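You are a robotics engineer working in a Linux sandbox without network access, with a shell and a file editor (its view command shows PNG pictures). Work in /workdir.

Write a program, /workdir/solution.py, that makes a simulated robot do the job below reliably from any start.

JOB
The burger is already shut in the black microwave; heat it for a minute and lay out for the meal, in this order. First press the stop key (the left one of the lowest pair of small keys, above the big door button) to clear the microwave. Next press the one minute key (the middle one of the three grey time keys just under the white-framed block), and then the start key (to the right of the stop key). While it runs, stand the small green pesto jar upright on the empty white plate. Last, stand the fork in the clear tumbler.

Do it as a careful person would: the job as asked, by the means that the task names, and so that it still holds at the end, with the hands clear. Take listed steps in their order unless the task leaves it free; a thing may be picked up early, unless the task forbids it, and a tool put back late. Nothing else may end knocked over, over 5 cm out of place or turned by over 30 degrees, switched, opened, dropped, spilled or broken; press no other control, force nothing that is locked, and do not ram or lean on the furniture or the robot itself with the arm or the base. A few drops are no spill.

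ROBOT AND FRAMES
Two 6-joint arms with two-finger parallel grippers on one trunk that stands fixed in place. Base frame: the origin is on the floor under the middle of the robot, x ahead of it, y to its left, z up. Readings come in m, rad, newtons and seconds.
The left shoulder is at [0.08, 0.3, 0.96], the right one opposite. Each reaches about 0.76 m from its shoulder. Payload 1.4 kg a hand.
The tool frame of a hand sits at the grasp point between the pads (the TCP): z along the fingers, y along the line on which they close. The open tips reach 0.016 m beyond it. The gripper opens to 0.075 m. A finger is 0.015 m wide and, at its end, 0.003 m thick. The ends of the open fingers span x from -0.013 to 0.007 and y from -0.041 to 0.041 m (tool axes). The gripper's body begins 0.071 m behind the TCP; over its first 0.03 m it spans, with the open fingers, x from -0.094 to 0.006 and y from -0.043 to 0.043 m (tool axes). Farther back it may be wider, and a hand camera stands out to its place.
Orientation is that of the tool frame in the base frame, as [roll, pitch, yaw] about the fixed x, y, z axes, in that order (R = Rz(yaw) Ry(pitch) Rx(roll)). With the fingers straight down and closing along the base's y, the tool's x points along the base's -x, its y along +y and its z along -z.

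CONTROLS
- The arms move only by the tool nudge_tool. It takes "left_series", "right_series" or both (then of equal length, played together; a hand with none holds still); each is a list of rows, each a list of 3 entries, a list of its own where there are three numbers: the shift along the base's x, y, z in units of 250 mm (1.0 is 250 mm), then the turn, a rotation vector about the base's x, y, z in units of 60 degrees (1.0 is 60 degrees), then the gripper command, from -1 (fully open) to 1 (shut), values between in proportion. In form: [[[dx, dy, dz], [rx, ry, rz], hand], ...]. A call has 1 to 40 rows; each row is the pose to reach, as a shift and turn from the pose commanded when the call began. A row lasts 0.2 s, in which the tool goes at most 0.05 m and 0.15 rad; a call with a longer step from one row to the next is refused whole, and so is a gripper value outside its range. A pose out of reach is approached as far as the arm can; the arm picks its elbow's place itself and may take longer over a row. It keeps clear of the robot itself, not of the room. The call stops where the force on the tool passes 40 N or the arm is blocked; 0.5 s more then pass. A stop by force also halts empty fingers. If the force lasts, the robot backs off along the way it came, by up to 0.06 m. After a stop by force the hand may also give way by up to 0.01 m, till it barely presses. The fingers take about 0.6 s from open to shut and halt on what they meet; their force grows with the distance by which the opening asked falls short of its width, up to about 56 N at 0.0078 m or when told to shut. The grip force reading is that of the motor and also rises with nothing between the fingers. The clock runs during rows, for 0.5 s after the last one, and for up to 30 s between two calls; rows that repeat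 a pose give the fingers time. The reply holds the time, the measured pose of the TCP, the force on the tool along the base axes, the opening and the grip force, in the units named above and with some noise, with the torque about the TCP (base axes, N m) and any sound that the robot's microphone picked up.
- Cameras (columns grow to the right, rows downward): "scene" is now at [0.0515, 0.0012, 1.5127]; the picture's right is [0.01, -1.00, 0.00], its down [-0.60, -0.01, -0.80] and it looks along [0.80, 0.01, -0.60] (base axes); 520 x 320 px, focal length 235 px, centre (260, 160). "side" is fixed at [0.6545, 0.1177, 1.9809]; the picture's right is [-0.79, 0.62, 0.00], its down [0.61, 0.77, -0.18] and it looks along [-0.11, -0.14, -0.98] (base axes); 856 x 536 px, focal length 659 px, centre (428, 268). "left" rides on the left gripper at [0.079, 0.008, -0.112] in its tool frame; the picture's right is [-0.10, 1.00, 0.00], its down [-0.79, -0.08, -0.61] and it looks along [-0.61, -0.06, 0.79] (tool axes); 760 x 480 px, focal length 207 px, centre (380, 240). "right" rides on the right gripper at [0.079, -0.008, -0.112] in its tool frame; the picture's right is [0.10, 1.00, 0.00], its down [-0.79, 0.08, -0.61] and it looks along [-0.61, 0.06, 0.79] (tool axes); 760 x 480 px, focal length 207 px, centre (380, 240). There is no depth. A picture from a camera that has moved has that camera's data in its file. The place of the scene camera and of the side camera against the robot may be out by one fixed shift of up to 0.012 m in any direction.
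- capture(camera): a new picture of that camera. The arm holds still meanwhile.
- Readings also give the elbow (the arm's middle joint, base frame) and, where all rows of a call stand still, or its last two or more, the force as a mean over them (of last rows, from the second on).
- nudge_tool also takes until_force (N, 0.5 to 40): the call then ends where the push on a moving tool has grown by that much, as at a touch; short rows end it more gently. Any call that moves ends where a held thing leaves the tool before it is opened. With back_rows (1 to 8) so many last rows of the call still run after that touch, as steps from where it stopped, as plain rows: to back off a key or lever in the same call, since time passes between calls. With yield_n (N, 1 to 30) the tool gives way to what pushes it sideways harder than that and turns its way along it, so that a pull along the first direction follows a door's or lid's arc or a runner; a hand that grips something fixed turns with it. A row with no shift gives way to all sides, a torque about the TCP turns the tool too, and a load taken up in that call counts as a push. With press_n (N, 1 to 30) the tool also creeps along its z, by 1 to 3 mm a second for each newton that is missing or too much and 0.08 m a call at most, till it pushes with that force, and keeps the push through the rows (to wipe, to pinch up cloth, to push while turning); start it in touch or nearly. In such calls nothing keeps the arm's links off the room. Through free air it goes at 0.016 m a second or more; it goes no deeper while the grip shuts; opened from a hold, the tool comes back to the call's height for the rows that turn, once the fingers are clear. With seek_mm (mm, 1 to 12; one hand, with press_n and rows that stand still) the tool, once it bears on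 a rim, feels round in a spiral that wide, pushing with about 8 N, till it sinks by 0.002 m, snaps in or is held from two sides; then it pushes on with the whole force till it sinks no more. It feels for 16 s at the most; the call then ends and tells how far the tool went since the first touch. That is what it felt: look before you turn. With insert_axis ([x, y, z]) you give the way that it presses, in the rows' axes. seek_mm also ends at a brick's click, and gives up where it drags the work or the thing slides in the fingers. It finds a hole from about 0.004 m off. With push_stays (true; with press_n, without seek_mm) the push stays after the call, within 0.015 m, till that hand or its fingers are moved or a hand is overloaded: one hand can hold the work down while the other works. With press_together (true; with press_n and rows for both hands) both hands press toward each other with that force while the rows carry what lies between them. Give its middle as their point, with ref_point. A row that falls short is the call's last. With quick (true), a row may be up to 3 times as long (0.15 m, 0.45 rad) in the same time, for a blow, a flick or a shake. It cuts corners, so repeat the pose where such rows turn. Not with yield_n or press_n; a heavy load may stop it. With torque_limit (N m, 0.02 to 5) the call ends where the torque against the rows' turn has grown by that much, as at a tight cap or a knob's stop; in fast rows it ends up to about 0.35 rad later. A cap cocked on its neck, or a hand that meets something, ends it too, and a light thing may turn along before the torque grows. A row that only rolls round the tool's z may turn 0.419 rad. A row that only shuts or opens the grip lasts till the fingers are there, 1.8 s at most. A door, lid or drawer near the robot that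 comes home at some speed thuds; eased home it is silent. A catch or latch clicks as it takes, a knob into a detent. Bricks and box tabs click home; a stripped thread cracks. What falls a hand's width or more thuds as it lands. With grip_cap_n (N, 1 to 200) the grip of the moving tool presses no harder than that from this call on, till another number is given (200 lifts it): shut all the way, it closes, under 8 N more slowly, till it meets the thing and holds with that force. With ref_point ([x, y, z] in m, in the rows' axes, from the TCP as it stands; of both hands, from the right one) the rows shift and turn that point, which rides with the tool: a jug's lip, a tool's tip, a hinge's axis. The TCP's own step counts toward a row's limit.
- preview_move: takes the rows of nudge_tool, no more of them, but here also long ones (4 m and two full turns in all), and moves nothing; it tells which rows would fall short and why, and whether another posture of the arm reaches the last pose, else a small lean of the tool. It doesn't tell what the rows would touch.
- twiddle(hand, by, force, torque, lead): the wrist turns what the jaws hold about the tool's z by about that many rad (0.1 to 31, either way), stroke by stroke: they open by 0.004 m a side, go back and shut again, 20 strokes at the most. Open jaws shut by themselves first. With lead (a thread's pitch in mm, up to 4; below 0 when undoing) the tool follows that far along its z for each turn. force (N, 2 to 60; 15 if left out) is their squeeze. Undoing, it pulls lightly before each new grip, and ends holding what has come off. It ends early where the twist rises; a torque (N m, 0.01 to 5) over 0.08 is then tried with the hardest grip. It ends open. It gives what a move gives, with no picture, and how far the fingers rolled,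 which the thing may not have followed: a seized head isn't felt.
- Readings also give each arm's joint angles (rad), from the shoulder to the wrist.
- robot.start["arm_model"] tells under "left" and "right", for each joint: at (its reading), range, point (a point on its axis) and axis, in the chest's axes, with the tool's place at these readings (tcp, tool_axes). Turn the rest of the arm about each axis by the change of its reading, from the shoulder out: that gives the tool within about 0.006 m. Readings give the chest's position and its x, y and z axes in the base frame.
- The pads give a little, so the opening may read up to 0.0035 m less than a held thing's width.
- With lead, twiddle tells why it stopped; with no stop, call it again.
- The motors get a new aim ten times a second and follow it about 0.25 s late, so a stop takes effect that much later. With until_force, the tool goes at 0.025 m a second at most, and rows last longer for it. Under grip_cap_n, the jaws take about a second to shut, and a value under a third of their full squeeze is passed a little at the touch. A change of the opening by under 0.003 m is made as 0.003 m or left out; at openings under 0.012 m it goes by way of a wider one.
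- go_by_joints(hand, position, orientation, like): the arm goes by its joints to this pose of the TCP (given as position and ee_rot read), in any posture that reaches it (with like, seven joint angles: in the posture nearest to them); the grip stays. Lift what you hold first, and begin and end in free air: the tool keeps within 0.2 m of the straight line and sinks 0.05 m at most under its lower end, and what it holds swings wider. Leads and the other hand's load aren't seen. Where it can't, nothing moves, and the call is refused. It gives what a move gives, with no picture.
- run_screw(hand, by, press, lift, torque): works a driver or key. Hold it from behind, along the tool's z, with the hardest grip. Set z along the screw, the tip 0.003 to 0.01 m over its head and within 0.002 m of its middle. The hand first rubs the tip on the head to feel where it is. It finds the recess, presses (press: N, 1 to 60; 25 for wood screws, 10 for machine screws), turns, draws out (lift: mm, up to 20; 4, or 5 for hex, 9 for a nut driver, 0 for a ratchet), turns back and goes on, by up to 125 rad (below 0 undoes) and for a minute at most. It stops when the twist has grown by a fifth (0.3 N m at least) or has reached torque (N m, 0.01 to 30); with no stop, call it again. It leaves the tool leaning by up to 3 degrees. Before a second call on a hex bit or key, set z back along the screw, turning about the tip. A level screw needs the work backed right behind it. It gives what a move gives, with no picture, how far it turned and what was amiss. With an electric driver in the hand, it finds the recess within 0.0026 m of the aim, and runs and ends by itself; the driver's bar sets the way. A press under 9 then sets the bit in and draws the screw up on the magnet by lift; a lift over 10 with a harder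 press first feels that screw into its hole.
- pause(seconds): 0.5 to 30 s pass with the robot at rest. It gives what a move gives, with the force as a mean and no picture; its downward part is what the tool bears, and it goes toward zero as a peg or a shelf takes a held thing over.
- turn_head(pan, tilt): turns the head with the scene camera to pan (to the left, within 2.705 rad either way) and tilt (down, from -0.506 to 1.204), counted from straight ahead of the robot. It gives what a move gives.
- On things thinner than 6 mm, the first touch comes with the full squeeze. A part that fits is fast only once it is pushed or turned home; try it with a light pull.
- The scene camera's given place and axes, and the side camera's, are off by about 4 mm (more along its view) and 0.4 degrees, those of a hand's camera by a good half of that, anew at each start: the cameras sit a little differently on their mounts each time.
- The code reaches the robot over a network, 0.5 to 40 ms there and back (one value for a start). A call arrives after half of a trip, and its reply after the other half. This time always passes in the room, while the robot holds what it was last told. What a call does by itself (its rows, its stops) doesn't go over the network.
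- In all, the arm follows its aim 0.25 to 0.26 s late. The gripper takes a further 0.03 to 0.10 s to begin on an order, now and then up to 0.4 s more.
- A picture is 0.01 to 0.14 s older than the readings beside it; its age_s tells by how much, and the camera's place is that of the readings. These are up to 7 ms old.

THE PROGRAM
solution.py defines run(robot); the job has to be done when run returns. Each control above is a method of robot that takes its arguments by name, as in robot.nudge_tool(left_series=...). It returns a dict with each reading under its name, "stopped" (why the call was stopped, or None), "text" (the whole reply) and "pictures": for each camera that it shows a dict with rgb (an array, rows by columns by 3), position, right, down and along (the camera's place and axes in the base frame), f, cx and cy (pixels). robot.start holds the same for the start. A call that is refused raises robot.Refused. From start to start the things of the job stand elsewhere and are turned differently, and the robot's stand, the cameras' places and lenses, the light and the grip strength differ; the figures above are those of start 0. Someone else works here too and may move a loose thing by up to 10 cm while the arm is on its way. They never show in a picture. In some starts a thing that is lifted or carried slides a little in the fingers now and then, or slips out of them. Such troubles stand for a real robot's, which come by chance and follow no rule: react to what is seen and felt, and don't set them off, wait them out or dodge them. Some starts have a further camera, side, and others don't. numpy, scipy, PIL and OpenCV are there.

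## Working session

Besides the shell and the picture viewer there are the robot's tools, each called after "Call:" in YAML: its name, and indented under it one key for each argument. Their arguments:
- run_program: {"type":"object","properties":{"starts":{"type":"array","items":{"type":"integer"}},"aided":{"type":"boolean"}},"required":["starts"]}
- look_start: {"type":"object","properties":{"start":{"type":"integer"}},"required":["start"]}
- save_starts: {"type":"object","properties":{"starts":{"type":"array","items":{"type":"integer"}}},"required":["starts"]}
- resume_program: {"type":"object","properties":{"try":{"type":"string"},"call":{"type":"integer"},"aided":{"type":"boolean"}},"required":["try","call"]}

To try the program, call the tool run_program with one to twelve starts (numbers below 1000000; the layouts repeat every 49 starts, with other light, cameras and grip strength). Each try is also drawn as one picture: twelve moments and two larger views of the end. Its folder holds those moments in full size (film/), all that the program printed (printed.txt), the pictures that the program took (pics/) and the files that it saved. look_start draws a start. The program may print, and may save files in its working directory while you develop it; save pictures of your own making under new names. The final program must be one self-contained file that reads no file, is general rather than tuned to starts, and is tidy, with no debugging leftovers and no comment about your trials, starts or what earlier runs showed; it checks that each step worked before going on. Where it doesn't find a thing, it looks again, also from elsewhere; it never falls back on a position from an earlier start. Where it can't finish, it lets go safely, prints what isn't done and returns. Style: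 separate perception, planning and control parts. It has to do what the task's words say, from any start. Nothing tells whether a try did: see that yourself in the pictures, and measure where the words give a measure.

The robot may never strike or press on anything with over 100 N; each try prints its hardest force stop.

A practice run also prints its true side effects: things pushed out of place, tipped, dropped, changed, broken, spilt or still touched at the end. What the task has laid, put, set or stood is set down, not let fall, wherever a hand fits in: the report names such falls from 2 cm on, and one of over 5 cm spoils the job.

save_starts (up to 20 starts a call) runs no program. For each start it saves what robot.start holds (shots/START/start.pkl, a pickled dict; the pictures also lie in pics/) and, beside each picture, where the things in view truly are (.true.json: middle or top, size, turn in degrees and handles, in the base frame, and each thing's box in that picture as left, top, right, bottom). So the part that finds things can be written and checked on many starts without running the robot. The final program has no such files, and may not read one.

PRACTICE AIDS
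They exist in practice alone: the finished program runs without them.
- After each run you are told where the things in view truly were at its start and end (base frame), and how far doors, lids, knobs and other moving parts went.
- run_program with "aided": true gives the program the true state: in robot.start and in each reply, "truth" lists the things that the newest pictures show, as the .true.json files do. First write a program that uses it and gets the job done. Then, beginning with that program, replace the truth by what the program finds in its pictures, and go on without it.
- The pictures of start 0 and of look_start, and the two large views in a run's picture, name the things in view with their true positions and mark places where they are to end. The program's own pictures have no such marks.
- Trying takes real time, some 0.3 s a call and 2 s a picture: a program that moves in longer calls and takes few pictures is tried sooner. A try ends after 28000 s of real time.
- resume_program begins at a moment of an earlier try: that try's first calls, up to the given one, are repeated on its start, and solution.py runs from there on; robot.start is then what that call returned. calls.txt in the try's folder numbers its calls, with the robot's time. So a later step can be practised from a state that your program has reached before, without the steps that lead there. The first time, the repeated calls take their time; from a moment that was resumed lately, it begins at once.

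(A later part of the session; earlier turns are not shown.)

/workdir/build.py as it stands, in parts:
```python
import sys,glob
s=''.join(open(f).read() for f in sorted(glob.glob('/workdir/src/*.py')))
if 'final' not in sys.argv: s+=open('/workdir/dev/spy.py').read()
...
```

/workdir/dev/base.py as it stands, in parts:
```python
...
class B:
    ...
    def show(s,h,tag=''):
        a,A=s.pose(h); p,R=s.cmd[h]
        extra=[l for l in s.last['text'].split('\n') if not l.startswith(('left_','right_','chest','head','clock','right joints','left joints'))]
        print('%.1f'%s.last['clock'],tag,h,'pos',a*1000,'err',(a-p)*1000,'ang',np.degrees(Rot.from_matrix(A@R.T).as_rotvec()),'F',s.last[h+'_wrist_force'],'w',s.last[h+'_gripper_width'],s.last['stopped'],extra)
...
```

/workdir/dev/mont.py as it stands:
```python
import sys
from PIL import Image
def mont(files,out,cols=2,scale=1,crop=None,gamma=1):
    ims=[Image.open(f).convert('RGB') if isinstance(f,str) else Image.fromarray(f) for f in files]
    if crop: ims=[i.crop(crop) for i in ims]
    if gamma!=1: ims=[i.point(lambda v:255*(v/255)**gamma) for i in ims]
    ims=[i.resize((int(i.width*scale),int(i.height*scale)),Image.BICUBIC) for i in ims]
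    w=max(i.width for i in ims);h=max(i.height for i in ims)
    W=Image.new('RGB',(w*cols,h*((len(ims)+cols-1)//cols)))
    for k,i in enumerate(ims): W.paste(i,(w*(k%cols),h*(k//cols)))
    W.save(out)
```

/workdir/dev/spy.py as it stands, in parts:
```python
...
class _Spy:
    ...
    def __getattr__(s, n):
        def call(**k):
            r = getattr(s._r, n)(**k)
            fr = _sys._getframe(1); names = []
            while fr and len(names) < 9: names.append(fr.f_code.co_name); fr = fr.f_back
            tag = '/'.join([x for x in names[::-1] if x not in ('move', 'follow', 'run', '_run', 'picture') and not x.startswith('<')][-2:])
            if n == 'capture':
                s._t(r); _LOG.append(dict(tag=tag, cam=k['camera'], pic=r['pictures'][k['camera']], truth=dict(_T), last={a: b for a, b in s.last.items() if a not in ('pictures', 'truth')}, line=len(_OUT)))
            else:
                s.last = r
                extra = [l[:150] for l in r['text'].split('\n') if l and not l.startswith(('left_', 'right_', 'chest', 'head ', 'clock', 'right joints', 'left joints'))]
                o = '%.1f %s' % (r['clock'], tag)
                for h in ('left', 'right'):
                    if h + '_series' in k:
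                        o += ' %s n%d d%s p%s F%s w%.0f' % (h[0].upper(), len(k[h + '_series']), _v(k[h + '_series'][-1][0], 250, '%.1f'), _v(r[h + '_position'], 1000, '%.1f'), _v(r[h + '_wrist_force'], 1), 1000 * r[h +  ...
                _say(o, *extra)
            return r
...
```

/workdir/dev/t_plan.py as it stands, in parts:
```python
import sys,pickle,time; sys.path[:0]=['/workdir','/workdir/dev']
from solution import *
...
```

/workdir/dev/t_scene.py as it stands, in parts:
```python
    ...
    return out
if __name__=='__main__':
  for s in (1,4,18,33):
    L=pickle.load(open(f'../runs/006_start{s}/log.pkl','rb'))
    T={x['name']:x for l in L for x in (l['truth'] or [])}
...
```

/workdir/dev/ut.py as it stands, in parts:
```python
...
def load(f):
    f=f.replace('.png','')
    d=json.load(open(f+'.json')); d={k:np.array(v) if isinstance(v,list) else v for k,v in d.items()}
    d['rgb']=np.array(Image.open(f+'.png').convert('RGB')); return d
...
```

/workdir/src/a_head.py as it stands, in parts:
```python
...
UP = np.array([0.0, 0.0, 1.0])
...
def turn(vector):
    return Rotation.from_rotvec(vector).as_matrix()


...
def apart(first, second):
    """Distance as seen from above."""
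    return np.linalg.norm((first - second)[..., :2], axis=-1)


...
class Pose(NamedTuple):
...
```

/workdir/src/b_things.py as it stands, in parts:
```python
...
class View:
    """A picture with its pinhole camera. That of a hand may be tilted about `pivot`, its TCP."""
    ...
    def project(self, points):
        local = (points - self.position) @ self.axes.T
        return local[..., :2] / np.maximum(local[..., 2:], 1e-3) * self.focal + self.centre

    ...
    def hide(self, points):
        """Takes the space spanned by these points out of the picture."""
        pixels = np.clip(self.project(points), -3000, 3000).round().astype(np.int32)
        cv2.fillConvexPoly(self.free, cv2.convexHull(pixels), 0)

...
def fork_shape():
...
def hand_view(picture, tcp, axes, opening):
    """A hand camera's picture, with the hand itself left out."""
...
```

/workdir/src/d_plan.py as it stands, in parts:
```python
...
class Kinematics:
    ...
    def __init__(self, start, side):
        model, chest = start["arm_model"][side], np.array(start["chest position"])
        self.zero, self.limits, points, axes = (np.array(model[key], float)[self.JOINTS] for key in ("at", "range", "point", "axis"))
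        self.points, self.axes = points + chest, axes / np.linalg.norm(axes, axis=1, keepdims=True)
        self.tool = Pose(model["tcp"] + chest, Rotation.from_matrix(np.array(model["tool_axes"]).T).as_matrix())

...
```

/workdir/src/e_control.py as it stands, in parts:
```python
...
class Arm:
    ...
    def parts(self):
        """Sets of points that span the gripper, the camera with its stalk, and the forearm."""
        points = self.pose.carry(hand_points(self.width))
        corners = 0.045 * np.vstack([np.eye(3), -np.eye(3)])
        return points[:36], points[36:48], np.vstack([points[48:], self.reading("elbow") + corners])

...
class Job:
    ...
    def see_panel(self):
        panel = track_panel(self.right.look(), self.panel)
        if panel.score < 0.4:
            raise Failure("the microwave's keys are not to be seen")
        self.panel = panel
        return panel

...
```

```bash
cd /workdir; cat runs/007_start0/log.txt | sed 's/press\/shift/pr/; s/track_panel/tp/' | awk '/ pr /{printf "%s", $0; next} {print}' | cut -c1-200
```

```text
1.4 _run_code/get_ready L n4 d(0.0 0.0 136.7) p(303.5 297.2 1024.5) F(-4 -0 -4) w75 R n4 d(0.0 0.0 140.5) p(305.5 -302.4 1022.4) F(-2 -1 -3) w75
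4.5 get_ready/park L n12 d(-144.5 281.7 125.0) p(160.6 579.5 1147.1) F(0 3 5) w75 R n12 d(-6.0 -27.4 175.0) p(299.6 -330.9 1199.6) F(1 3 -1) w75
   #0 camera_offset (-0.2 2.7 -2.0) 0.86
   #1 camera_offset (-0.6 -0.8 -1.7) 0.92
6.2 survey/look
   #2 find_round scene e plate 0.97 (537 0 900) err(4 -7)
   #3 find_round scene sto jar 0.57 (577 -182 900) err(9 -12)
   #4 find_round scene tumbler 0.40 (550 197 900) err(4 -4)
10.6 face_panel/swing R n14 d(362.6 13.9 -101.9) p(660.2 -316.6 1095.9) F(-8 -2 -1) w0
   #6 tp 0.96 tip(49.9 -47.8 -111.6)
13.0 press/go R n4 d(83.3 42.5 -122.7) p(745.6 -275.1 980.4) F(-13 -1 -0) w0
   #7 tp 0.94 tip(-12.0 69.1 -39.6)
14.2 pr R n2 d(18.9 1.7 -1.0) p(764.0 -271.0 981.3) F(-12 -3 -1) w0   #8 tp 0.93 tip(-19.1 67.9 -21.9)
15.2 pr R n1 d(9.3 -2.0 -1.8) p(773.5 -272.7 978.4) F(-16 -1 -2) w0   #9 tp 0.93 tip(-22.6 70.9 -13.2)
16.1 pr R n1 d(4.6 -3.6 1.1) p(778.3 -275.8 980.9) F(-5 -0 -1) w0   #10 tp 0.84 tip(-20.9 68.6 -7.5)
17.1 pr R n1 d(2.7 -1.2 -0.6) p(780.5 -277.0 979.7) F(-10 -1 -0) w0   #11 tp 0.88 tip(-20.5 69.5 -5.0)
18.0 pr R n1 d(1.7 -0.6 -0.2) p(782.4 -276.9 980.0) F(-16 -2 0) w0   #12 tp 0.82 tip(-21.2 69.0 -3.1)
18.9 pr R n1 d(1.1 -0.8 -0.4) p(783.8 -278.2 980.6) F(-9 -1 -1) w0   #13 tp 0.81 tip(-20.1 68.8 -1.5)
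19.9 pr R n1 d(1.2 -0.4 -0.0) p(784.9 -278.3 979.4) F(-9 -2 0) w0   #14 tp 0.81 tip(-20.2 70.1 -0.3)
20.9 pr R n1 d(1.2 -0.4 -0.0) p(785.7 -278.4 978.4) F(-10 -1 -2) w0   #15 tp 0.81 tip(-20.4 70.9 0.3)
21.8 pr R n1 d(1.2 -0.4 -0.0) p(786.1 -278.1 977.5) F(-12 -0 0) w0   #16 tp 0.82 tip(-21.0 71.6 0.5)
22.8 pr R n1 d(1.2 -0.4 -0.0) p(786.5 -278.2 976.4) F(-11 -1 -0) w0 heard: click23.7 pr R n2 d(-37.9 12.8 16.3) p(752.3 -269.7 979.2) F(10 2 0) w0   #17 tp 0.95 tip(-16.7 72.2 -33.5)
   #17 read_display '1756'
24.9 press/go R n2 d(-13.3 -11.5 62.4) p(739.3 -276.1 1039.9) F(1 -0 -3) w0
   #18 tp 0.94 tip(-10.4 11.2 -46.1)
26.3 pr R n3 d(16.4 -14.9 11.2) p(752.0 -294.1 1068.7) F(-11 -0 -2) w0   #19 tp 0.94 tip(3.8 -19.2 -29.0)
27.6 pr R n3 d(12.7 -1.6 -16.8) p(764.2 -295.0 1051.1) F(-9 -1 -1) w0   #20 tp 0.94 tip(0.9 -1.3 -16.8)
28.6 pr R n1 d(7.0 -1.5 -0.6) p(771.8 -297.4 1052.9) F(-13 -1 -3) w0   #21 tp 0.94 tip(1.6 -3.5 -8.7)
29.6 pr R n1 d(3.7 0.1 -2.6) p(775.8 -297.8 1049.8) F(-9 -1 -1) w0   #22 tp 0.94 tip(0.7 -0.5 -4.5)
30.4 pr R n1 d(1.6 -0.2 0.1) p(777.7 -297.5 1050.2) F(-9 -0 -1) w0   #23 tp 0.94 tip(-0.1 -0.7 -2.6)
31.4 pr R n1 d(1.2 -0.5 -0.0) p(778.8 -297.8 1051.0) F(-9 -1 -2) w0   #24 tp 0.94 tip(0.0 -1.5 -1.5)
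32.4 pr R n1 d(1.2 -0.4 -0.0) p(779.8 -298.2 1050.8) F(-8 1 -2) w0   #25 tp 0.93 tip(0.0 -1.3 -0.6)
33.4 pr R n1 d(1.2 -0.4 -0.0) p(780.6 -298.3 1049.0) F(-16 0 -2) w0   #26 tp 0.94 tip(-0.2 0.0 0.1)
34.3 pr R n1 d(1.2 -0.4 -0.0) p(780.9 -298.3 1048.7) F(-8 0 -1) w0 heard: click35.2 pr R n2 d(-37.9 12.8 16.2) p(747.6 -288.0 1047.5) F(10 1 1) w0   #27 tp 0.97 tip(2.0 5.7 -33.6)
   #27 read_display ' 100'
36.5 press/go R n3 d(-16.0 -18.0 -77.4) p(731.4 -303.2 975.4) F(8 1 0) w0
   #28 tp 0.84 tip(18.1 75.4 -45.6)
37.8 pr R n3 d(18.8 -7.2 5.3) p(747.7 -310.6 994.3) F(-8 -0 0) w0   #29 tp 0.96 tip(20.3 54.2 -28.5)
39.0 pr R n2 d(11.8 -3.6 -13.8) p(759.3 -314.9 979.3) F(-12 -1 -0) w0   #30 tp 0.88 tip(21.4 69.5 -15.7)
40.0 pr R n1 d(6.9 -0.3 -0.0) p(766.7 -315.0 979.5) F(-12 1 -0) w0   #31 tp 0.85 tip(19.4 69.2 -8.4)
41.0 pr R n1 d(3.2 -0.9 -0.2) p(769.8 -316.2 980.0) F(-9 -1 0) w0   #32 tp 0.85 tip(19.7 68.9 -5.3)
41.9 pr R n1 d(1.9 -0.4 -0.3) p(772.0 -316.2 979.3) F(-14 -1 -0) w0   #33 tp 0.85 tip(19.0 69.3 -3.2)
42.9 pr R n1 d(1.2 -0.5 -0.0) p(773.3 -316.1 979.8) F(-8 -0 0) w0   #34 tp 0.85 tip(18.5 69.0 -2.0)
43.8 pr R n1 d(1.2 -0.4 -0.0) p(774.6 -316.3 979.7) F(-9 -0 -1) w0   #35 tp 0.85 tip(18.5 69.3 -0.5)
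44.8 pr R n1 d(1.2 -0.4 -0.0) p(774.6 -317.5 980.0) F(-9 0 1) w0   #36 tp 0.85 tip(19.7 68.9 -0.1)
45.7 pr R n1 d(1.2 -0.4 -0.0) p(775.3 -317.3 977.4) F(-11 -1 -0) w0   #37 tp 0.85 tip(19.1 71.7 0.2)
46.6 pr R n1 d(1.2 -0.4 -0.0) p(775.8 -317.6 976.1) F(-11 0 -1) w0 heard: click47.5 pr R n2 d(-37.9 12.8 16.3) p(741.4 -308.3 979.9) F(12 0 -0) w0   #38 tp 0.89 tip(23.5 71.6 -33.8)
   #38 read_display ' 059'
48.7 start_microwave/go R n2 d(-15.0 30.6 70.3) p(726.8 -278.5 1044.0) F(7 0 -2) w0
52.8 take_jar/swing R n16 d(-246.3 72.2 6.3) p(483.4 -206.2 1066.6) F(-0 1 -0) w75
   #39 find_round right sto jar 0.76 (573 -172 900) err(5 -2)
54.7 steer/go R n4 d(19.8 18.2 -67.1) p(499.6 -187.4 1003.9) F(-1 -1 0) w75
   #40 find_round right sto jar 0.57 (566 -171 894) err(-2 -1)
56.4 steer/go R n3 d(29.1 7.8 -33.0) p(525.3 -179.7 964.5) F(-7 -2 -1) w75
   #41 find_round right sto jar 0.51 (565 -171 894) err(-3 -1)
57.8 steer/go R n3 d(46.2 10.2 -24.9) p(571.0 -168.3 940.5) F(-6 -1 -2) w75
59.4 take_jar/set_fingers R n2 d(0.0 0.0 0.0) p(571.6 -169.4 940.8) F(-3 -2 0) w60
60.3 steer/go R n2 d(0.0 0.0 35.0) p(561.4 -171.2 946.1) F(-4 -1 -6) w60
61.2 steer/go R n2 d(10.2 1.8 29.7) p(572.4 -169.0 983.5) F(-7 -2 -6) w60
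61.9 steer/go R n1 d(-0.8 -0.4 -7.7) p(572.8 -169.4 981.1) F(0 1 -1) w60
   TRUE green pesto jar (570 -172 983) yaw 44.0 tilt 4
   #42 find_round scene e plate 0.97 (537 0 900) err(4 -7)
64.2 steer/go R n8 d(-29.9 173.1 -5.3) p(544.8 -1.9 969.8) F(-11 -6 -6) w60
   TRUE green pesto jar (542 -6 970) yaw 63.0 tilt 5
   #43 find_round scene e plate 0.53 (536 3 900) err(3 -4)
67.1 stand_jar/shift R n11 d(0.0 0.0 -40.0) p(551.3 2.3 949.0) F(0 1 1) w60
69.1 stand_jar/set_fingers R n2 d(0.0 0.0 0.0) p(551.7 1.4 949.1) F(-0 -0 0) w75
70.8 stand_jar/go R n6 d(-94.4 -54.8 127.7) p(460.5 -49.6 1072.8) F(-2 -1 -4) w75
   TRUE green pesto jar (547 -3 949) yaw 63.0 tilt 0
   #44 find_round right sto jar 0.84 (557 -1 910) err(10 2)
74.3 stand_jar/park R n11 d(-160.1 -281.7 120.7) p(298.7 -330.5 1202.7) F(0 -1 4) w75
   #45 find_round scene sto jar 0.61 (554 -9 909) err(7 -6)
   #46 find_round scene tumbler 0.45 (550 197 900) err(4 -4)
   #47 find_fork scene fork 0.61 (528 342 900) h-1 err(5 -4) -1
   #47 plan_fork_grip ForkGrip(tines_down=False, tilt=10, lean=0)
79.5 stand_fork/swing L n11 d(308.5 -243.4 -30.0) p(467.3 335.9 1118.1) F(-2 1 -3) w32
   #48 find_fork left fork 0.67 (567 351 890) h-1 err(44 5) -1
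   #48 plan_fork_grip ForkGrip(tines_down=False, tilt=20, lean=0)
81.8 stand_fork/swing L n3 d(42.1 12.8 -113.1) p(510.6 349.3 1011.9) F(-5 -1 -3) w32
   #49 find_fork left fork 0.79 (522 346 889) h1 err(-1 0) 1
83.9 steer/go L n4 d(-4.4 -3.1 -68.0) p(505.7 347.0 939.4) F(-9 -1 -3) w32
   #50 find_fork left fork 0.41 (497 182 892) h42 err(-26 -164) 42
87.2 steer/go L n9 d(-7.8 -164.1 -18.4) p(497.8 184.6 924.6) F(-8 4 -3) w32
   TRUE tumbler (563 149 946) yaw -114.0 tilt 0
   #51 find_fork left fork 0.43 (477 212 889) h138 err(-46 -134) 138
89.6 stand_fork/shift L n10 d(7.8 6.9 -28.1) p(501.5 184.8 924.3) F(2 -1 1) w32 stopped in row 5 (left hand): the force on the tool changed by as much as was asked; the commanded pose now lies on the 
90.8 stand_fork/set_fingers L n2 d(0.0 0.0 0.0) p(500.4 185.2 924.2) F(-0 0 -0) w0
91.9 stand_fork/go L n3 d(-52.3 -20.1 88.3) p(452.4 162.9 1009.8) F(7 -2 3) w0
94.1 stand_fork/swing L n8 d(52.0 42.1 117.4) p(499.9 208.3 1127.2) F(-5 1 -5) w0
   #54 find_round left tumbler 0.67 (564 151 891) err(1 2)
96.5 stand_fork/swing L n6 d(80.9 -60.9 -18.5) p(584.3 147.2 1105.4) F(7 -2 2) w0
   #55 find_round scene tumbler 0.30 (573 141 900) err(10 -8)
97.8 steer/go L n3 d(-2.2 -1.3 -43.9) p(578.4 145.3 1074.1) F(0 -0 2) w0
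98.9 steer/go L n3 d(3.7 0.6 -52.6) p(583.3 144.7 1019.4) F(0 -0 3) w0
101.0 stand_fork/shift L n8 d(0.0 0.0 -30.0) p(583.3 145.7 990.6) F(-2 0 3) w0
   #57 find_round scene tumbler 0.25 (501 128 900) err(-62 -21)
102.5 stand_fork/set_fingers L n2 d(0.0 0.0 0.0) p(583.2 145.0 989.9) F(0 -1 1) w51
104.2 stand_fork/go L n6 d(-115.5 34.2 113.2) p(466.4 179.5 1090.5) F(-4 1 -4) w51
107.8 stand_fork/park L n15 d(-308.2 400.4 51.8) p(158.1 581.2 1147.4) F(1 -0 -2) w51
```

```bash
cd /workdir/dev; cat > show.py <<'E'
import sys,pickle,glob; sys.path[:0]=['/workdir','/workdir/dev']
import numpy as np,cv2
exec(''.join(open(f).read() for f in sorted(glob.glob('/workdir/src/*.py'))))
from mont import mont
def rundir(r):
    a,b=r.split(':'); return glob.glob(f'/workdir/runs/{int(a):03d}_start{b}')[0]
_c={}
def log(r):
    if r not in _c: _c.clear(); _c[r]=pickle.load(open(rundir(r)+'/log.pkl','rb'))
    return _c[r]
def pose(l,h): return Pose(np.array(l['last'][h+'_position']),Rotation.from_euler('xyz',l['last'][h+'_ee_rot']).as_matrix())
def mkview(l,r=None):
    if l['cam'] in('scene','side'):
        v=View(l['pic'])
        for h in('left','right'):
            a=Arm.__new__(Arm); a.side=h; a.machine=type('M',(),dict(readings=l['last']))
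            for p in a.parts(): v.hide(p)
        return v
    h=l['cam']; p=dict(l['pic']); P=pose(l,h)
    if r:
        import re
        o=re.findall(r'camera_offset \((.*?)\)',open(rundir(r)+'/log.txt').read())[h=='right']
        p['position']=p['position']+P.axes@np.array(o.split(),float)/1000
    return hand_view(p,*P,l['last'][h+'_gripper_width'])
def image(l,r=None,mask=False):
    v=mkview(l,r); im=(255*(v.rgb/255)**.75).astype(np.uint8)
    if mask: im[v.free<.5,2]=160
    for n,p,h,sc in l.get('seen',[]):
        sh=fork_shape() if n=='fork' else {'g':jar_shape,'s':plate_shape,'t':tumbler_shape}[n[0]](apart(p,v.position))
        for q in v.project(p+sh[0][0].points[::2]@turn(np.radians(h)*UP).T):
            if abs(q).max()<2000: cv2.circle(im,tuple(q.round().astype(int)),0,(255,0,0),-1)
    if l['cam']=='scene': im=cv2.resize(im[40:290,60:456],(760,480),interpolation=cv2.INTER_CUBIC)
    return im
if __name__=='__main__':
    # show.py cols scale run:start i j k run:start i ...
    ims=[]
    for a in sys.argv[3:]:
        if ':' in a: r=a
        else:
            im=image(log(r)[int(a.rstrip('m'))],r,a.endswith('m')); cv2.putText(im,r+' #'+a,(5,470),0,.7,(255,255,0),2); ims.append(im)
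    mont(ims,'/workdir/m1.png',int(sys.argv[1]),float(sys.argv[2]))
E
python show.py 3 .8 7:0 48 49 50 41 43m 55m
```

```text
(no output)
```

View /workdir/m1.png

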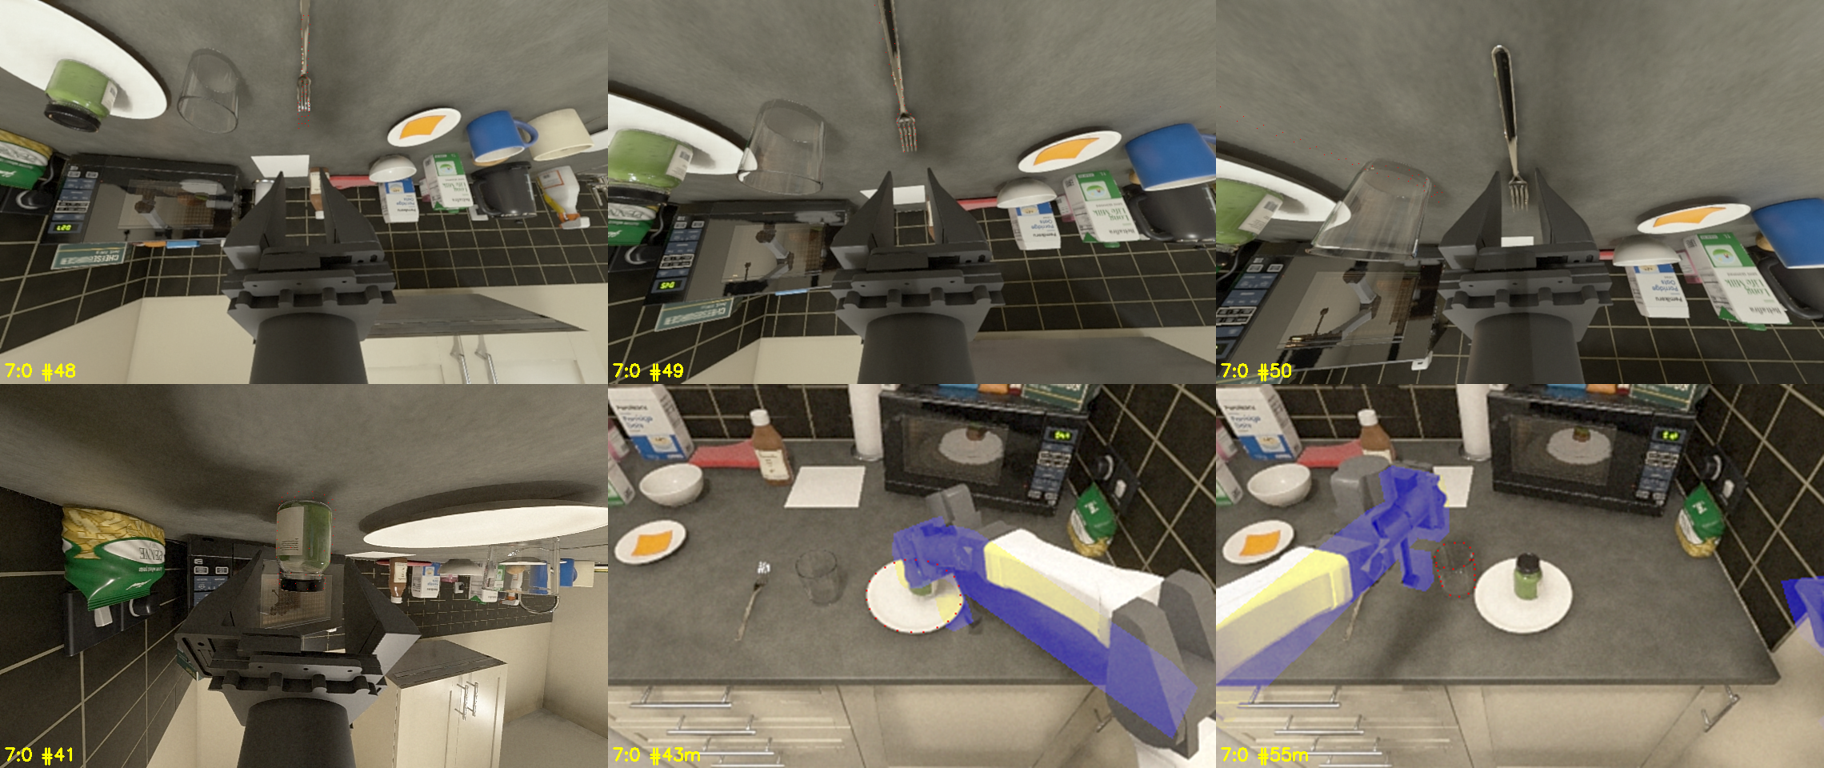

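```bash
cd /workdir && cat build.py && wc -l src/*.py dev/*.py && cat src/a_head.py src/b_things.py
```

```text
import sys,glob
s=''.join(open(f).read() for f in sorted(glob.glob('/workdir/src/*.py')))
if 'final' not in sys.argv: s+=open('/workdir/dev/spy.py').read()
open('/workdir/solution.py','w').write(s); compile(s,'s','exec')
   77 src/a_head.py
  360 src/b_things.py
  148 src/c_panel.py
  217 src/d_plan.py
  323 src/e_control.py
   37 dev/base.py
   71 dev/core.py
   29 dev/kin.py
   11 dev/mont.py
   91 dev/panel.py
   41 dev/show.py
   57 dev/spy.py
   13 dev/t1.py
   11 dev/t_cal.py
   15 dev/t_hand.py
   20 dev/t_pan2.py
   29 dev/t_panel.py
   18 dev/t_plan.py
   38 dev/t_scene.py
    4 dev/t_shots.py
   13 dev/tab.py
   15 dev/ut.py
   32 dev/vis.py
 1670 total
"""Heat the burger for a minute, stand the pesto jar on the plate and the fork in the tumbler.

The file has four parts: geometry, perception (pictures to places), planning (places to hand
poses and paths) and control (the moves, and the steps of the job with their checks).
Lengths are in metres unless a name or comment says mm; headings and pitches are in degrees.
"""
from dataclasses import dataclass
from functools import cache, cached_property
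from itertools import product
from typing import NamedTuple

import cv2
import numpy as np
from scipy.optimize import least_squares
from scipy.spatial.transform import Rotation

# ======================================================================================
# Geometry
# ======================================================================================

UP = np.array([0.0, 0.0, 1.0])
COUNTER = 0.90          # height of the counter top
PLATE_FLOOR = 0.009     # of the plate's flat middle, over the counter
TUMBLER_FLOOR = 0.013
TUMBLER_RIM = 0.092
FORK_LENGTH = 0.195
FINGERTIP = 0.016       # beyond the TCP
FULL_OPENING = 0.075


def turn(vector):
    return Rotation.from_rotvec(vector).as_matrix()


def turn_between(first, second):
    return Rotation.from_matrix(second @ np.swapaxes(first, -1, -2)).as_rotvec()


def level(heading):
    """The level unit vector with this heading."""
    return np.array([np.cos(np.radians(heading)), np.sin(np.radians(heading)), 0.0])


def heading_of(vector):
    return np.degrees(np.arctan2(vector[..., 1], vector[..., 0]))


def at_height(place, z):
    return np.array([place[0], place[1], z])


def apart(first, second):
    """Distance as seen from above."""
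    return np.linalg.norm((first - second)[..., :2], axis=-1)


def tool_axes(heading, pitch, roll=0.0):
    """Fingers toward the heading and pitched down; at roll 0 the camera is under them."""
    return Rotation.from_euler("ZYZ", [heading, 90 + pitch, roll], degrees=True).as_matrix()


class Pose(NamedTuple):
    position: np.ndarray
    axes: np.ndarray

    def shifted(self, shift):
        return Pose(self.position + shift, self.axes)

    def backed(self, distance):
        """Drawn back along the fingers."""
        return self.shifted(-distance * self.axes[:, 2])

    def carry(self, points):
        """Points given in tool axes, in the base frame."""
        return self.position + points @ self.axes.T


# ======================================================================================
# Perception: pictures
# ======================================================================================

def blur(image, sigma):
    return cv2.GaussianBlur(image, (0, 0), sigma)


def ramp(values, low, high):
    return np.clip((values - low) / (high - low), 0, 1)


def edge_field(channels, floor=5.0):
    """Direction of edges as a doubled angle, of length 1 where they stand clear of the grain."""
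    across, down = (cv2.Sobel(channels, cv2.CV_32F, *axis) for axis in ((1, 0), (0, 1)))
    xx, xy, yy = (blur((a * b).sum(axis=2), 0.7) for a, b in ((across, across), (across, down), (down, down)))
    strength = xx + yy
    return np.dstack([yy - xx, -2 * xy]) / (strength + floor * np.percentile(strength[::3, ::3], 30) + 1e-4)[..., None]


def line_field(shade):
    """The same for thin dark lines; along bright ones it is negative."""
    xx, xy, yy = (cv2.Sobel(shade, cv2.CV_32F, *order) for order in ((2, 0), (1, 1), (0, 2)))
    strength = np.hypot(yy - xx, 2 * xy)
    return np.dstack([yy - xx, -2 * xy]) / np.hypot(strength, 4 * np.percentile(strength[::3, ::3], 30) + 1e-2)[..., None]


class View:
    """A picture with its pinhole camera. That of a hand may be tilted about `pivot`, its TCP."""

    def __init__(self, picture, pivot=None):
        self.rgb = np.asarray(picture["rgb"], np.float32)
        self.grey = self.rgb.mean(axis=2)
        self.position = np.array(picture["position"], float)
        self.axes = np.array([picture["right"], picture["down"], picture["along"]], float)
        self.focal = float(picture["f"])
        self.centre = np.array([picture["cx"], picture["cy"]]) - 0.5
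        self.pivot = pivot
        self.free = np.ones(self.grey.shape, np.float32)    # 0 where the robot hides the room

    def project(self, points):
        local = (points - self.position) @ self.axes.T
        return local[..., :2] / np.maximum(local[..., 2:], 1e-3) * self.focal + self.centre

    def project_placed(self, points, places, turns):
        """Columns and rows (places x points) of a thing's points with the thing at each place and turn."""
        poses = self.axes @ np.dstack([turns, places - self.position])
        local = poses.reshape(-1, 4).astype(np.float32) @ np.c_[points, np.ones(len(points))].T.astype(np.float32)
        scale = self.focal / np.maximum(local[2::3], 1e-3)
        return local[0::3] * scale + float(self.centre[0]), local[1::3] * scale + float(self.centre[1])

    def ray(self, pixel):
        return (np.asarray(pixel) - self.centre) / self.focal @ self.axes[:2] + self.axes[2]

    def sample(self, image, points, border=cv2.BORDER_CONSTANT):
        return cv2.remap(image, self.project(points).astype(np.float32), None, cv2.INTER_LINEAR, borderMode=border)

    def shows(self, points):
        pixels = self.project(points)
        return ((pixels > 0) & (pixels < self.grey.shape[::-1])).all(axis=-1)

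    def hide(self, points):
        """Takes the space spanned by these points out of the picture."""
        pixels = np.clip(self.project(points), -3000, 3000).round().astype(np.int32)
        cv2.fillConvexPoly(self.free, cv2.convexHull(pixels), 0)

    @cached_property
    def shades(self):
        """Log brightness and a softer green against blue."""
        logs = np.log(self.rgb + 12)
        return np.dstack([blur(np.log(self.grey + 12), 0.6), 0.5 * blur(logs[..., 1] - logs[..., 2], 1.0)])

    @cached_property
    def edges(self):
        return edge_field(self.shades) * self.free[..., None]

    @cached_property
    def dark_lines(self):
        return line_field(self.shades[..., 0]) * self.free[..., None]

    @cached_property
    def odd(self):
        """Where something small differs from what lies round it."""
        size = 2 * int(np.clip(0.03 * self.focal / abs(self.position[2] - COUNTER), 8, 50)) + 1
        around = blur(cv2.medianBlur(self.rgb.astype(np.uint8), size).astype(np.float32), 2)
        change = np.log((blur(self.rgb, 0.6) + 12) / (around + 12))
        shade, warmth = change.mean(axis=2), blur(change[..., 0] - change[..., 2], 1.0)
        return ramp(blur(np.hypot(shade, 2.5 * warmth), 0.7), 0.04, 0.14)

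    @cached_property
    def colours(self):
        """Maps from 0 to 1 of what each pixel is or is not, judged against the counter's colour."""
        counter = counter_grid(*WORK_AREA, 0.01)
        pixels = self.sample(self.rgb, counter)[self.sample(self.free * (1 - self.odd), counter) > 0.9]
        grey = np.median(pixels, axis=0) if len(pixels) else self.rgb.mean(axis=(0, 1))
        red, green, blue = np.moveaxis((blur(self.rgb, 0.6) + 6) / (grey + 6), 2, 0)
        tint = blur(np.hypot(np.log(red / green), np.log(blue / green)), 1.0)
        plain = ramp(green, 0.4, 0.55) * ramp(green, 1.8, 1.5) * ramp(tint, 0.28, 0.15)
        maps = dict(odd=self.odd, black=ramp(green, 0.7, 0.45), not_plain=1 - plain, not_bare=1 - plain * (1 - self.odd),
                    not_white=ramp(np.minimum(red, blue), 1.6, 1.25),
                    not_green=1 - ramp(np.log(green / blue), 0.08, 0.25) * ramp(np.log(green / red), -0.02, 0.06))
        return {name: (image * self.free).astype(np.float32) for name, image in maps.items()}


# ======================================================================================
# Perception: jar, plate, tumbler and fork
# ======================================================================================

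WORK_AREA = (np.array([0.26, -0.50]), np.array([0.76, 0.52]))   # what the arms reach of a counter


def counter_grid(low, high, step, z=COUNTER):
    x, y = np.meshgrid(np.arange(low[0], high[0], step), np.arange(low[1], high[1], step))
    return np.dstack([x, y, np.full(x.shape, z)])


@dataclass
class Sighting:
    place: np.ndarray       # the middle of the thing's foot
    heading: float
    score: float


class Cue:
    """Lines (n x 3, in mm) of a thing that show in a picture as "edges" or as "dark_lines"."""

    def __init__(self, kind, weight, *lines):
        self.kind, self.weight = kind, weight
        self.points = np.vstack([line[1:] + line[:-1] for line in lines]) / 2000
        self.ahead = self.points + np.vstack([np.diff(line, axis=0) for line in lines]) / 10000

    def match(self, view, places, turns):
        pixels = view.project_placed(self.points, places, turns)
        field = cv2.remap(getattr(view, self.kind), *pixels, cv2.INTER_LINEAR)
        x, y = np.subtract(view.project_placed(self.ahead, places, turns), pixels)
        return ((field[..., 0] * (x * x - y * y) + field[..., 1] * 2 * x * y) / (x * x + y * y + 1e-9)).mean(axis=1)


class Patch:
    """Points (in mm) on or round a thing, to be looked up in one of a picture's colour maps."""

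    def __init__(self, colour, weight, *points):
        self.colour, self.weight, self.points = colour, weight, np.vstack(points) / 1000

    def match(self, view, places, turns):
        pixels = view.project_placed(self.points, places, turns)
        return cv2.remap(view.colours[self.colour], *pixels, cv2.INTER_LINEAR).mean(axis=1)


def match_shape(view, shape, places, turns):
    """Scores up to 1 for a shape at each of these places and turns.

    A shape is a list of signs that add to the score, and a list of faults, each of which takes
    up to its weight's share of the score away.
    """
    signs, faults = shape
    score = sum(sign.weight * sign.match(view, places, turns) for sign in signs)
    for fault in faults:
        score = score * (1 - fault.weight * ramp(fault.match(view, places, turns), 0.25, 0.8))
    return score


def arc(radius, z, count, half_angle=180.0):
    """Points of a level circle, about the side (-x) that faces the camera."""
    angles = np.radians(np.linspace(-half_angle, half_angle, count))
    return np.c_[-radius * np.cos(angles), radius * np.sin(angles), np.full(count, z)]


def flanks(profile, count, distance):
    """The two outlines of a round thing with this (radius, z) profile, seen from that far."""
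    radii, heights = np.array(profile, float).T
    z = np.linspace(heights[0], heights[-1], count)
    radius = np.interp(z, heights, radii)
    inward = np.minimum(radius / (1000 * distance), 0.7)
    return [np.c_[-radius * inward, side * radius * np.sqrt(1 - inward ** 2), z] for side in (-1, 1)]


def jar_shape(distance):
    outline = Cue("edges", 0.8, *flanks([(29.5, 4), (29.5, 58), (25, 67)], 15, distance), arc(28.5, 1, 13, 75),
                  arc(30, 7, 9, 65), arc(30, 52, 9, 65),    # the label's edges
                  *flanks([(25.5, 77), (25.5, 88)], 5, distance), arc(25.5, 89, 13), arc(25.5, 76, 9, 70))
    lid = Patch("black", 0.2, arc(25.5, 79, 5, 50), arc(25.5, 86, 4, 45))
    return [outline, lid], [Patch("not_green", 0.6, arc(28, 60, 9, 60))]


def plate_shape(distance):
    return [Cue("edges", 1.0, arc(99.5, 19, 49))], [Patch("not_white", 0.8, arc(88, 17, 16), arc(55, 9, 10))]


def tumbler_shape(distance):
    outline = Cue("edges", 0.5, *flanks([(35.5, 8), (39, 84)], 11, distance), arc(39, 92, 25), arc(35, 0, 9, 70))
    inside = Patch("not_plain", 0.7, arc(28, 91, 9), arc(36, 60, 5, 60), arc(35, 25, 5, 60), arc(48, 0, 7, 100))
    return [outline, Cue("dark_lines", 0.5, arc(38.5, 91, 41))], [inside]


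FORK_SPINE = np.array([     # along, half width, height (mm), from the handle's end to the tines' tips
    (-97, 5.0, 3), (-88, 5.5, 3), (-27, 4.2, 8), (0, 3.2, 11), (14, 3.0, 11), (21, 4.8, 10), (30, 9.5, 7),
    (38, 11.8, 5), (50, 12.0, 3), (65, 11.5, 5), (80, 11.0, 11), (97, 10.5, 21)])


def fork_shape():
    def line(start, end, count, share):
        along = np.linspace(start, end, count)
        width, z = (np.interp(along, FORK_SPINE[:, 0], column) for column in FORK_SPINE.T[1:])
        return np.c_[along, share * width, z]

    lines = [line(-96, 97, 40, side) for side in (-1, 1)] + [line(52, 97, 7, side / 3) for side in (-1, 1)]
    end = np.c_[np.full(4, -97.5), np.linspace(-4, 4, 4), np.full(4, 3)]
    body = [line(-95, 45, 30, 0)] + [line(28, 94, 12, share) for share in (-0.9, -0.3, 0.3, 0.9)]
    beside = [line(-96, 97, 12, side) + [0, 15 * side, 0] for side in (-1, 1)]
    beyond = [np.c_[along, np.zeros(3), np.full(3, z)] for along, z in (([-112, -120, -128], 3), ([114, 122, 130], 21))]
    return ([Cue("edges", 0.6, *lines, end), Patch("odd", 0.4, *body)],
            [Patch("not_bare", 0.6, side) for side in beside] + [Patch("not_bare", 0.3, *beyond)])


def best_trial(merit, cover, counts):
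    """Maximises a batch function near zero, with a cloud of trials that shrinks round the best ones."""
    random, mean = np.random.default_rng(0), np.zeros(len(cover))
    for count in counts:
        trials = random.multivariate_normal(mean, cover, count)
        best = trials[np.argsort(merit(trials))[-30:]]
        mean, cover = best.mean(axis=0), 1.2 * np.cov(best.T) + 0.2 * cover
    return mean


def fit_shape(view, shape, place, heading, z, swing=0.0):
    """Fine fit from a rough place; the heading is free by about `swing` degrees.

    A hand is truly a few degrees and millimetres off its readings, so in its pictures the thing
    may also seem tilted, and higher or lower than z.
    """
    pivot, loose = (place, 0.0) if view.pivot is None else (view.pivot, 1.0)

    def judge(trials):
        seeming = place + trials[:, :3] * [1, 1, loose]
        tilts = turn(trials[:, 3:] * [loose, loose, 0])
        truly = pivot + np.einsum("nji,nj->ni", tilts, seeming - pivot)
        doubt = ((truly[:, 2] - z) / 0.009) ** 2 + ((trials[:, 3:5] / 0.045) ** 2).sum(axis=1)
        headings = heading + swing * trials[:, 5]
        score = match_shape(view, shape, seeming, tilts @ turn(np.radians(headings)[:, None] * UP))
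        return score - 0.004 * doubt, truly, headings

    sight = np.r_[0.05 * loose * (place - view.position), 0, 0, 0]
    cover = np.diag([0.006, 0.006, 0.004, 0.04, 0.04, 1]) ** 2 + np.outer(sight, sight)
    best = best_trial(lambda trials: judge(trials)[0], cover, [1500, 700] + [300] * 11 if loose else [400] + [150] * 6)
    score, truly, headings = judge(best[None])
    return Sighting(truly[0], headings[0], float(score[0]))


def search_area(near, reach):
    return WORK_AREA if near is None else (near[:2] - reach, near[:2] + reach)


def best_spots(scores, places):
    """Indices of the best score and of up to two rivals elsewhere."""
    left, found = scores.copy(), []
    while not found or (len(found) < 3 and left.max() > 0.75 * scores.max()):
        found.append(left.argmax())
        left[apart(places, places[found[-1]]) < 0.03] = -1
    return found


def find_round(view, make_shape, near=None, reach=0.13, z=COUNTER):
    """The best match for an upright round thing that stands at height z."""
    heights = [z] if view.pivot is None else z + np.linspace(-0.024, 0.024, 9)
    places = np.vstack([counter_grid(*search_area(near, reach), 0.005, height).reshape(-1, 3) for height in heights])
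    places = places[view.shows(places + 0.03 * UP)]
    if len(places) == 0:
        return Sighting(view.position, 0.0, 0.0)
    facing = turn(np.radians(heading_of(places - view.position))[:, None] * UP)
    shape = make_shape(apart(places, view.position).mean())
    scores = np.concatenate([match_shape(view, shape, places[i:i + 500], facing[i:i + 500])
                             for i in range(0, len(places), 500)])
    fits = [fit_shape(view, make_shape(apart(place, view.position)), place, heading_of(place - view.position), z)
            for place in places[best_spots(scores, places)]]
    return max(fits, key=lambda fit: fit.score)


def hull_mask(shape, pixels):
    return cv2.fillConvexPoly(np.zeros(shape, np.float32), cv2.convexHull(pixels.round().astype(np.int32)), 1)


def counter_span(bare):
    """What the main bare stretch in the middle of a view from above spans: the counter less its edge."""
    solid = cv2.morphologyEx((bare > 0.5).astype(np.uint8), cv2.MORPH_OPEN, np.ones((5, 5)))
    labels = cv2.connectedComponents(solid, connectivity=4)[1]
    middle = np.outer(*(np.hanning(size) ** 2 for size in bare.shape)) * solid
    sizes = np.bincount(labels.ravel(), middle.ravel())
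    main = sizes > 0.4 * sizes.max()
    return hull_mask(bare.shape, np.argwhere(main[labels])[:, ::-1]) if main.any() else np.zeros_like(bare)


def find_fork(view, tumbler, near=None, reach=0.13, z=COUNTER):
    """The best match for the fork lying flat; its heading points to the tines."""
    step, half = 0.002, 60
    low, high = search_area(near, reach)
    grid = counter_grid(low - half * step, high + half * step, step, z + 0.007)
    glass = hull_mask(view.grey.shape, view.project(tumbler + np.vstack([arc(44, 94, 13), arc(42, 0, 13)]) / 1000))
    odd = view.sample(view.colours["odd"] * (1 - 0.8 * glass), grid)
    bare = view.sample(np.maximum(view.free - view.colours["not_bare"], 0.9 * glass), grid)
    odd *= counter_span(bare)
    places = grid[half:-half, half:-half].reshape(-1, 3) - 0.007 * UP
    y, x = 1000 * step * np.mgrid[-half:half + 1, -half:half + 1]
    headings, scores = np.arange(0, 180, 5.0), []
    for cos, sin, _ in map(level, headings):
        along, across = x * cos + y * sin, y * cos - x * sin
        bars = [((np.abs(along) < 97) & (np.abs(across - offset) < 5)).astype(np.float32) for offset in (0, -21, 21)]
        middle, left, right = (cv2.matchTemplate(image, bar / bar.sum(), cv2.TM_CCORR).ravel()
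                               for image, bar in zip((odd, bare, bare), bars))
        scores.append(middle * np.minimum(left, right) * (left + right))
    turned, scores = headings[np.argmax(scores, axis=0)], np.max(scores, axis=0)
    fits = [fit_shape(view, fork_shape(), places[spot], turned[spot] + flip, z, 3.0)
            for spot in best_spots(scores, places) for flip in (0, 180)]
    return max(fits, key=lambda fit: fit.score)


# ======================================================================================
# Perception: the robot's own hand
# ======================================================================================

FINGER_COVER = np.array([(19, -2), (19, 6), (-20, -13), (-20, 16), (-58, -24), (-58, 28)])    # mm: z, out from the pad


def hand_view(picture, tcp, axes, opening):
    """A hand camera's picture, with the hand itself left out."""
    view = View(picture, tcp)
    covers = [np.c_[side * (500 * opening + FINGER_COVER[:, 1]), FINGER_COVER[:, 0]] for side in (-1, 1)]
    for cover in covers + [np.array([(-60, -42), (60, -42), (-40, -110), (40, -110)])]:
        view.hide(tcp + np.c_[np.full(len(cover), 4), cover] @ axes.T / 1000)
    return view


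FINGER_OUTSIDE = np.array([(-17, 12.1), (-9.6, 8.9), (-1.5, 7.1), (7.7, 5.5), (17.5, 3.6)])     # mm: z, out from the pad
FINGER_INSIDE_NEAR = np.array([(-17, -5.8), (-9.1, -4.6), (-0.5, -3.1), (9.1, -1.2), (14.3, 0), (17, 0.3)])
FINGER_INSIDE_FAR = np.array([(-19.7, -10.5), (-3.5, -6.5), (1.2, -5.4), (6.2, -3.1), (14.6, 0), (17.2, 1.5)])


def camera_offset(looks):
    """How far a hand camera sits off its given place, in tool axes, by where its open fingers show.

    Each look is (picture, tcp, tool axes, opening).
    """
    def outline(picture, tcp, axes, opening):
        near = np.sign((picture["position"] - tcp) @ axes[:, 1])
        z, lines = np.linspace(-15, 17, 17), []
        for side, inside in ((near, FINGER_INSIDE_NEAR), (-near, FINGER_INSIDE_FAR)):
            edges = [np.c_[np.full(len(z), 4), side * (500 * opening + np.interp(z, *edge.T)), z] for edge in (FINGER_OUTSIDE, inside)]
            lines += edges + [np.linspace(edges[0][-1], edges[1][-1], 3) + [0, 0, 0.5]]
        return Cue("edges", 1.0, *lines)

    fits = [(View(look[0]), outline(*look), *look[1:3]) for look in looks]

    def merit(offsets):
        seen = [cue.match(view, tcp - offsets @ axes.T, np.tile(axes, (len(offsets), 1, 1))) for view, cue, tcp, axes in fits]
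        return np.mean(seen, axis=0) - 0.004 * ((offsets / 0.0025) ** 2).sum(axis=1)

    offset = best_trial(merit, np.eye(3) * 0.003 ** 2, [1000] + [200] * 7)
    return offset, float(merit(offset[None])[0])
```

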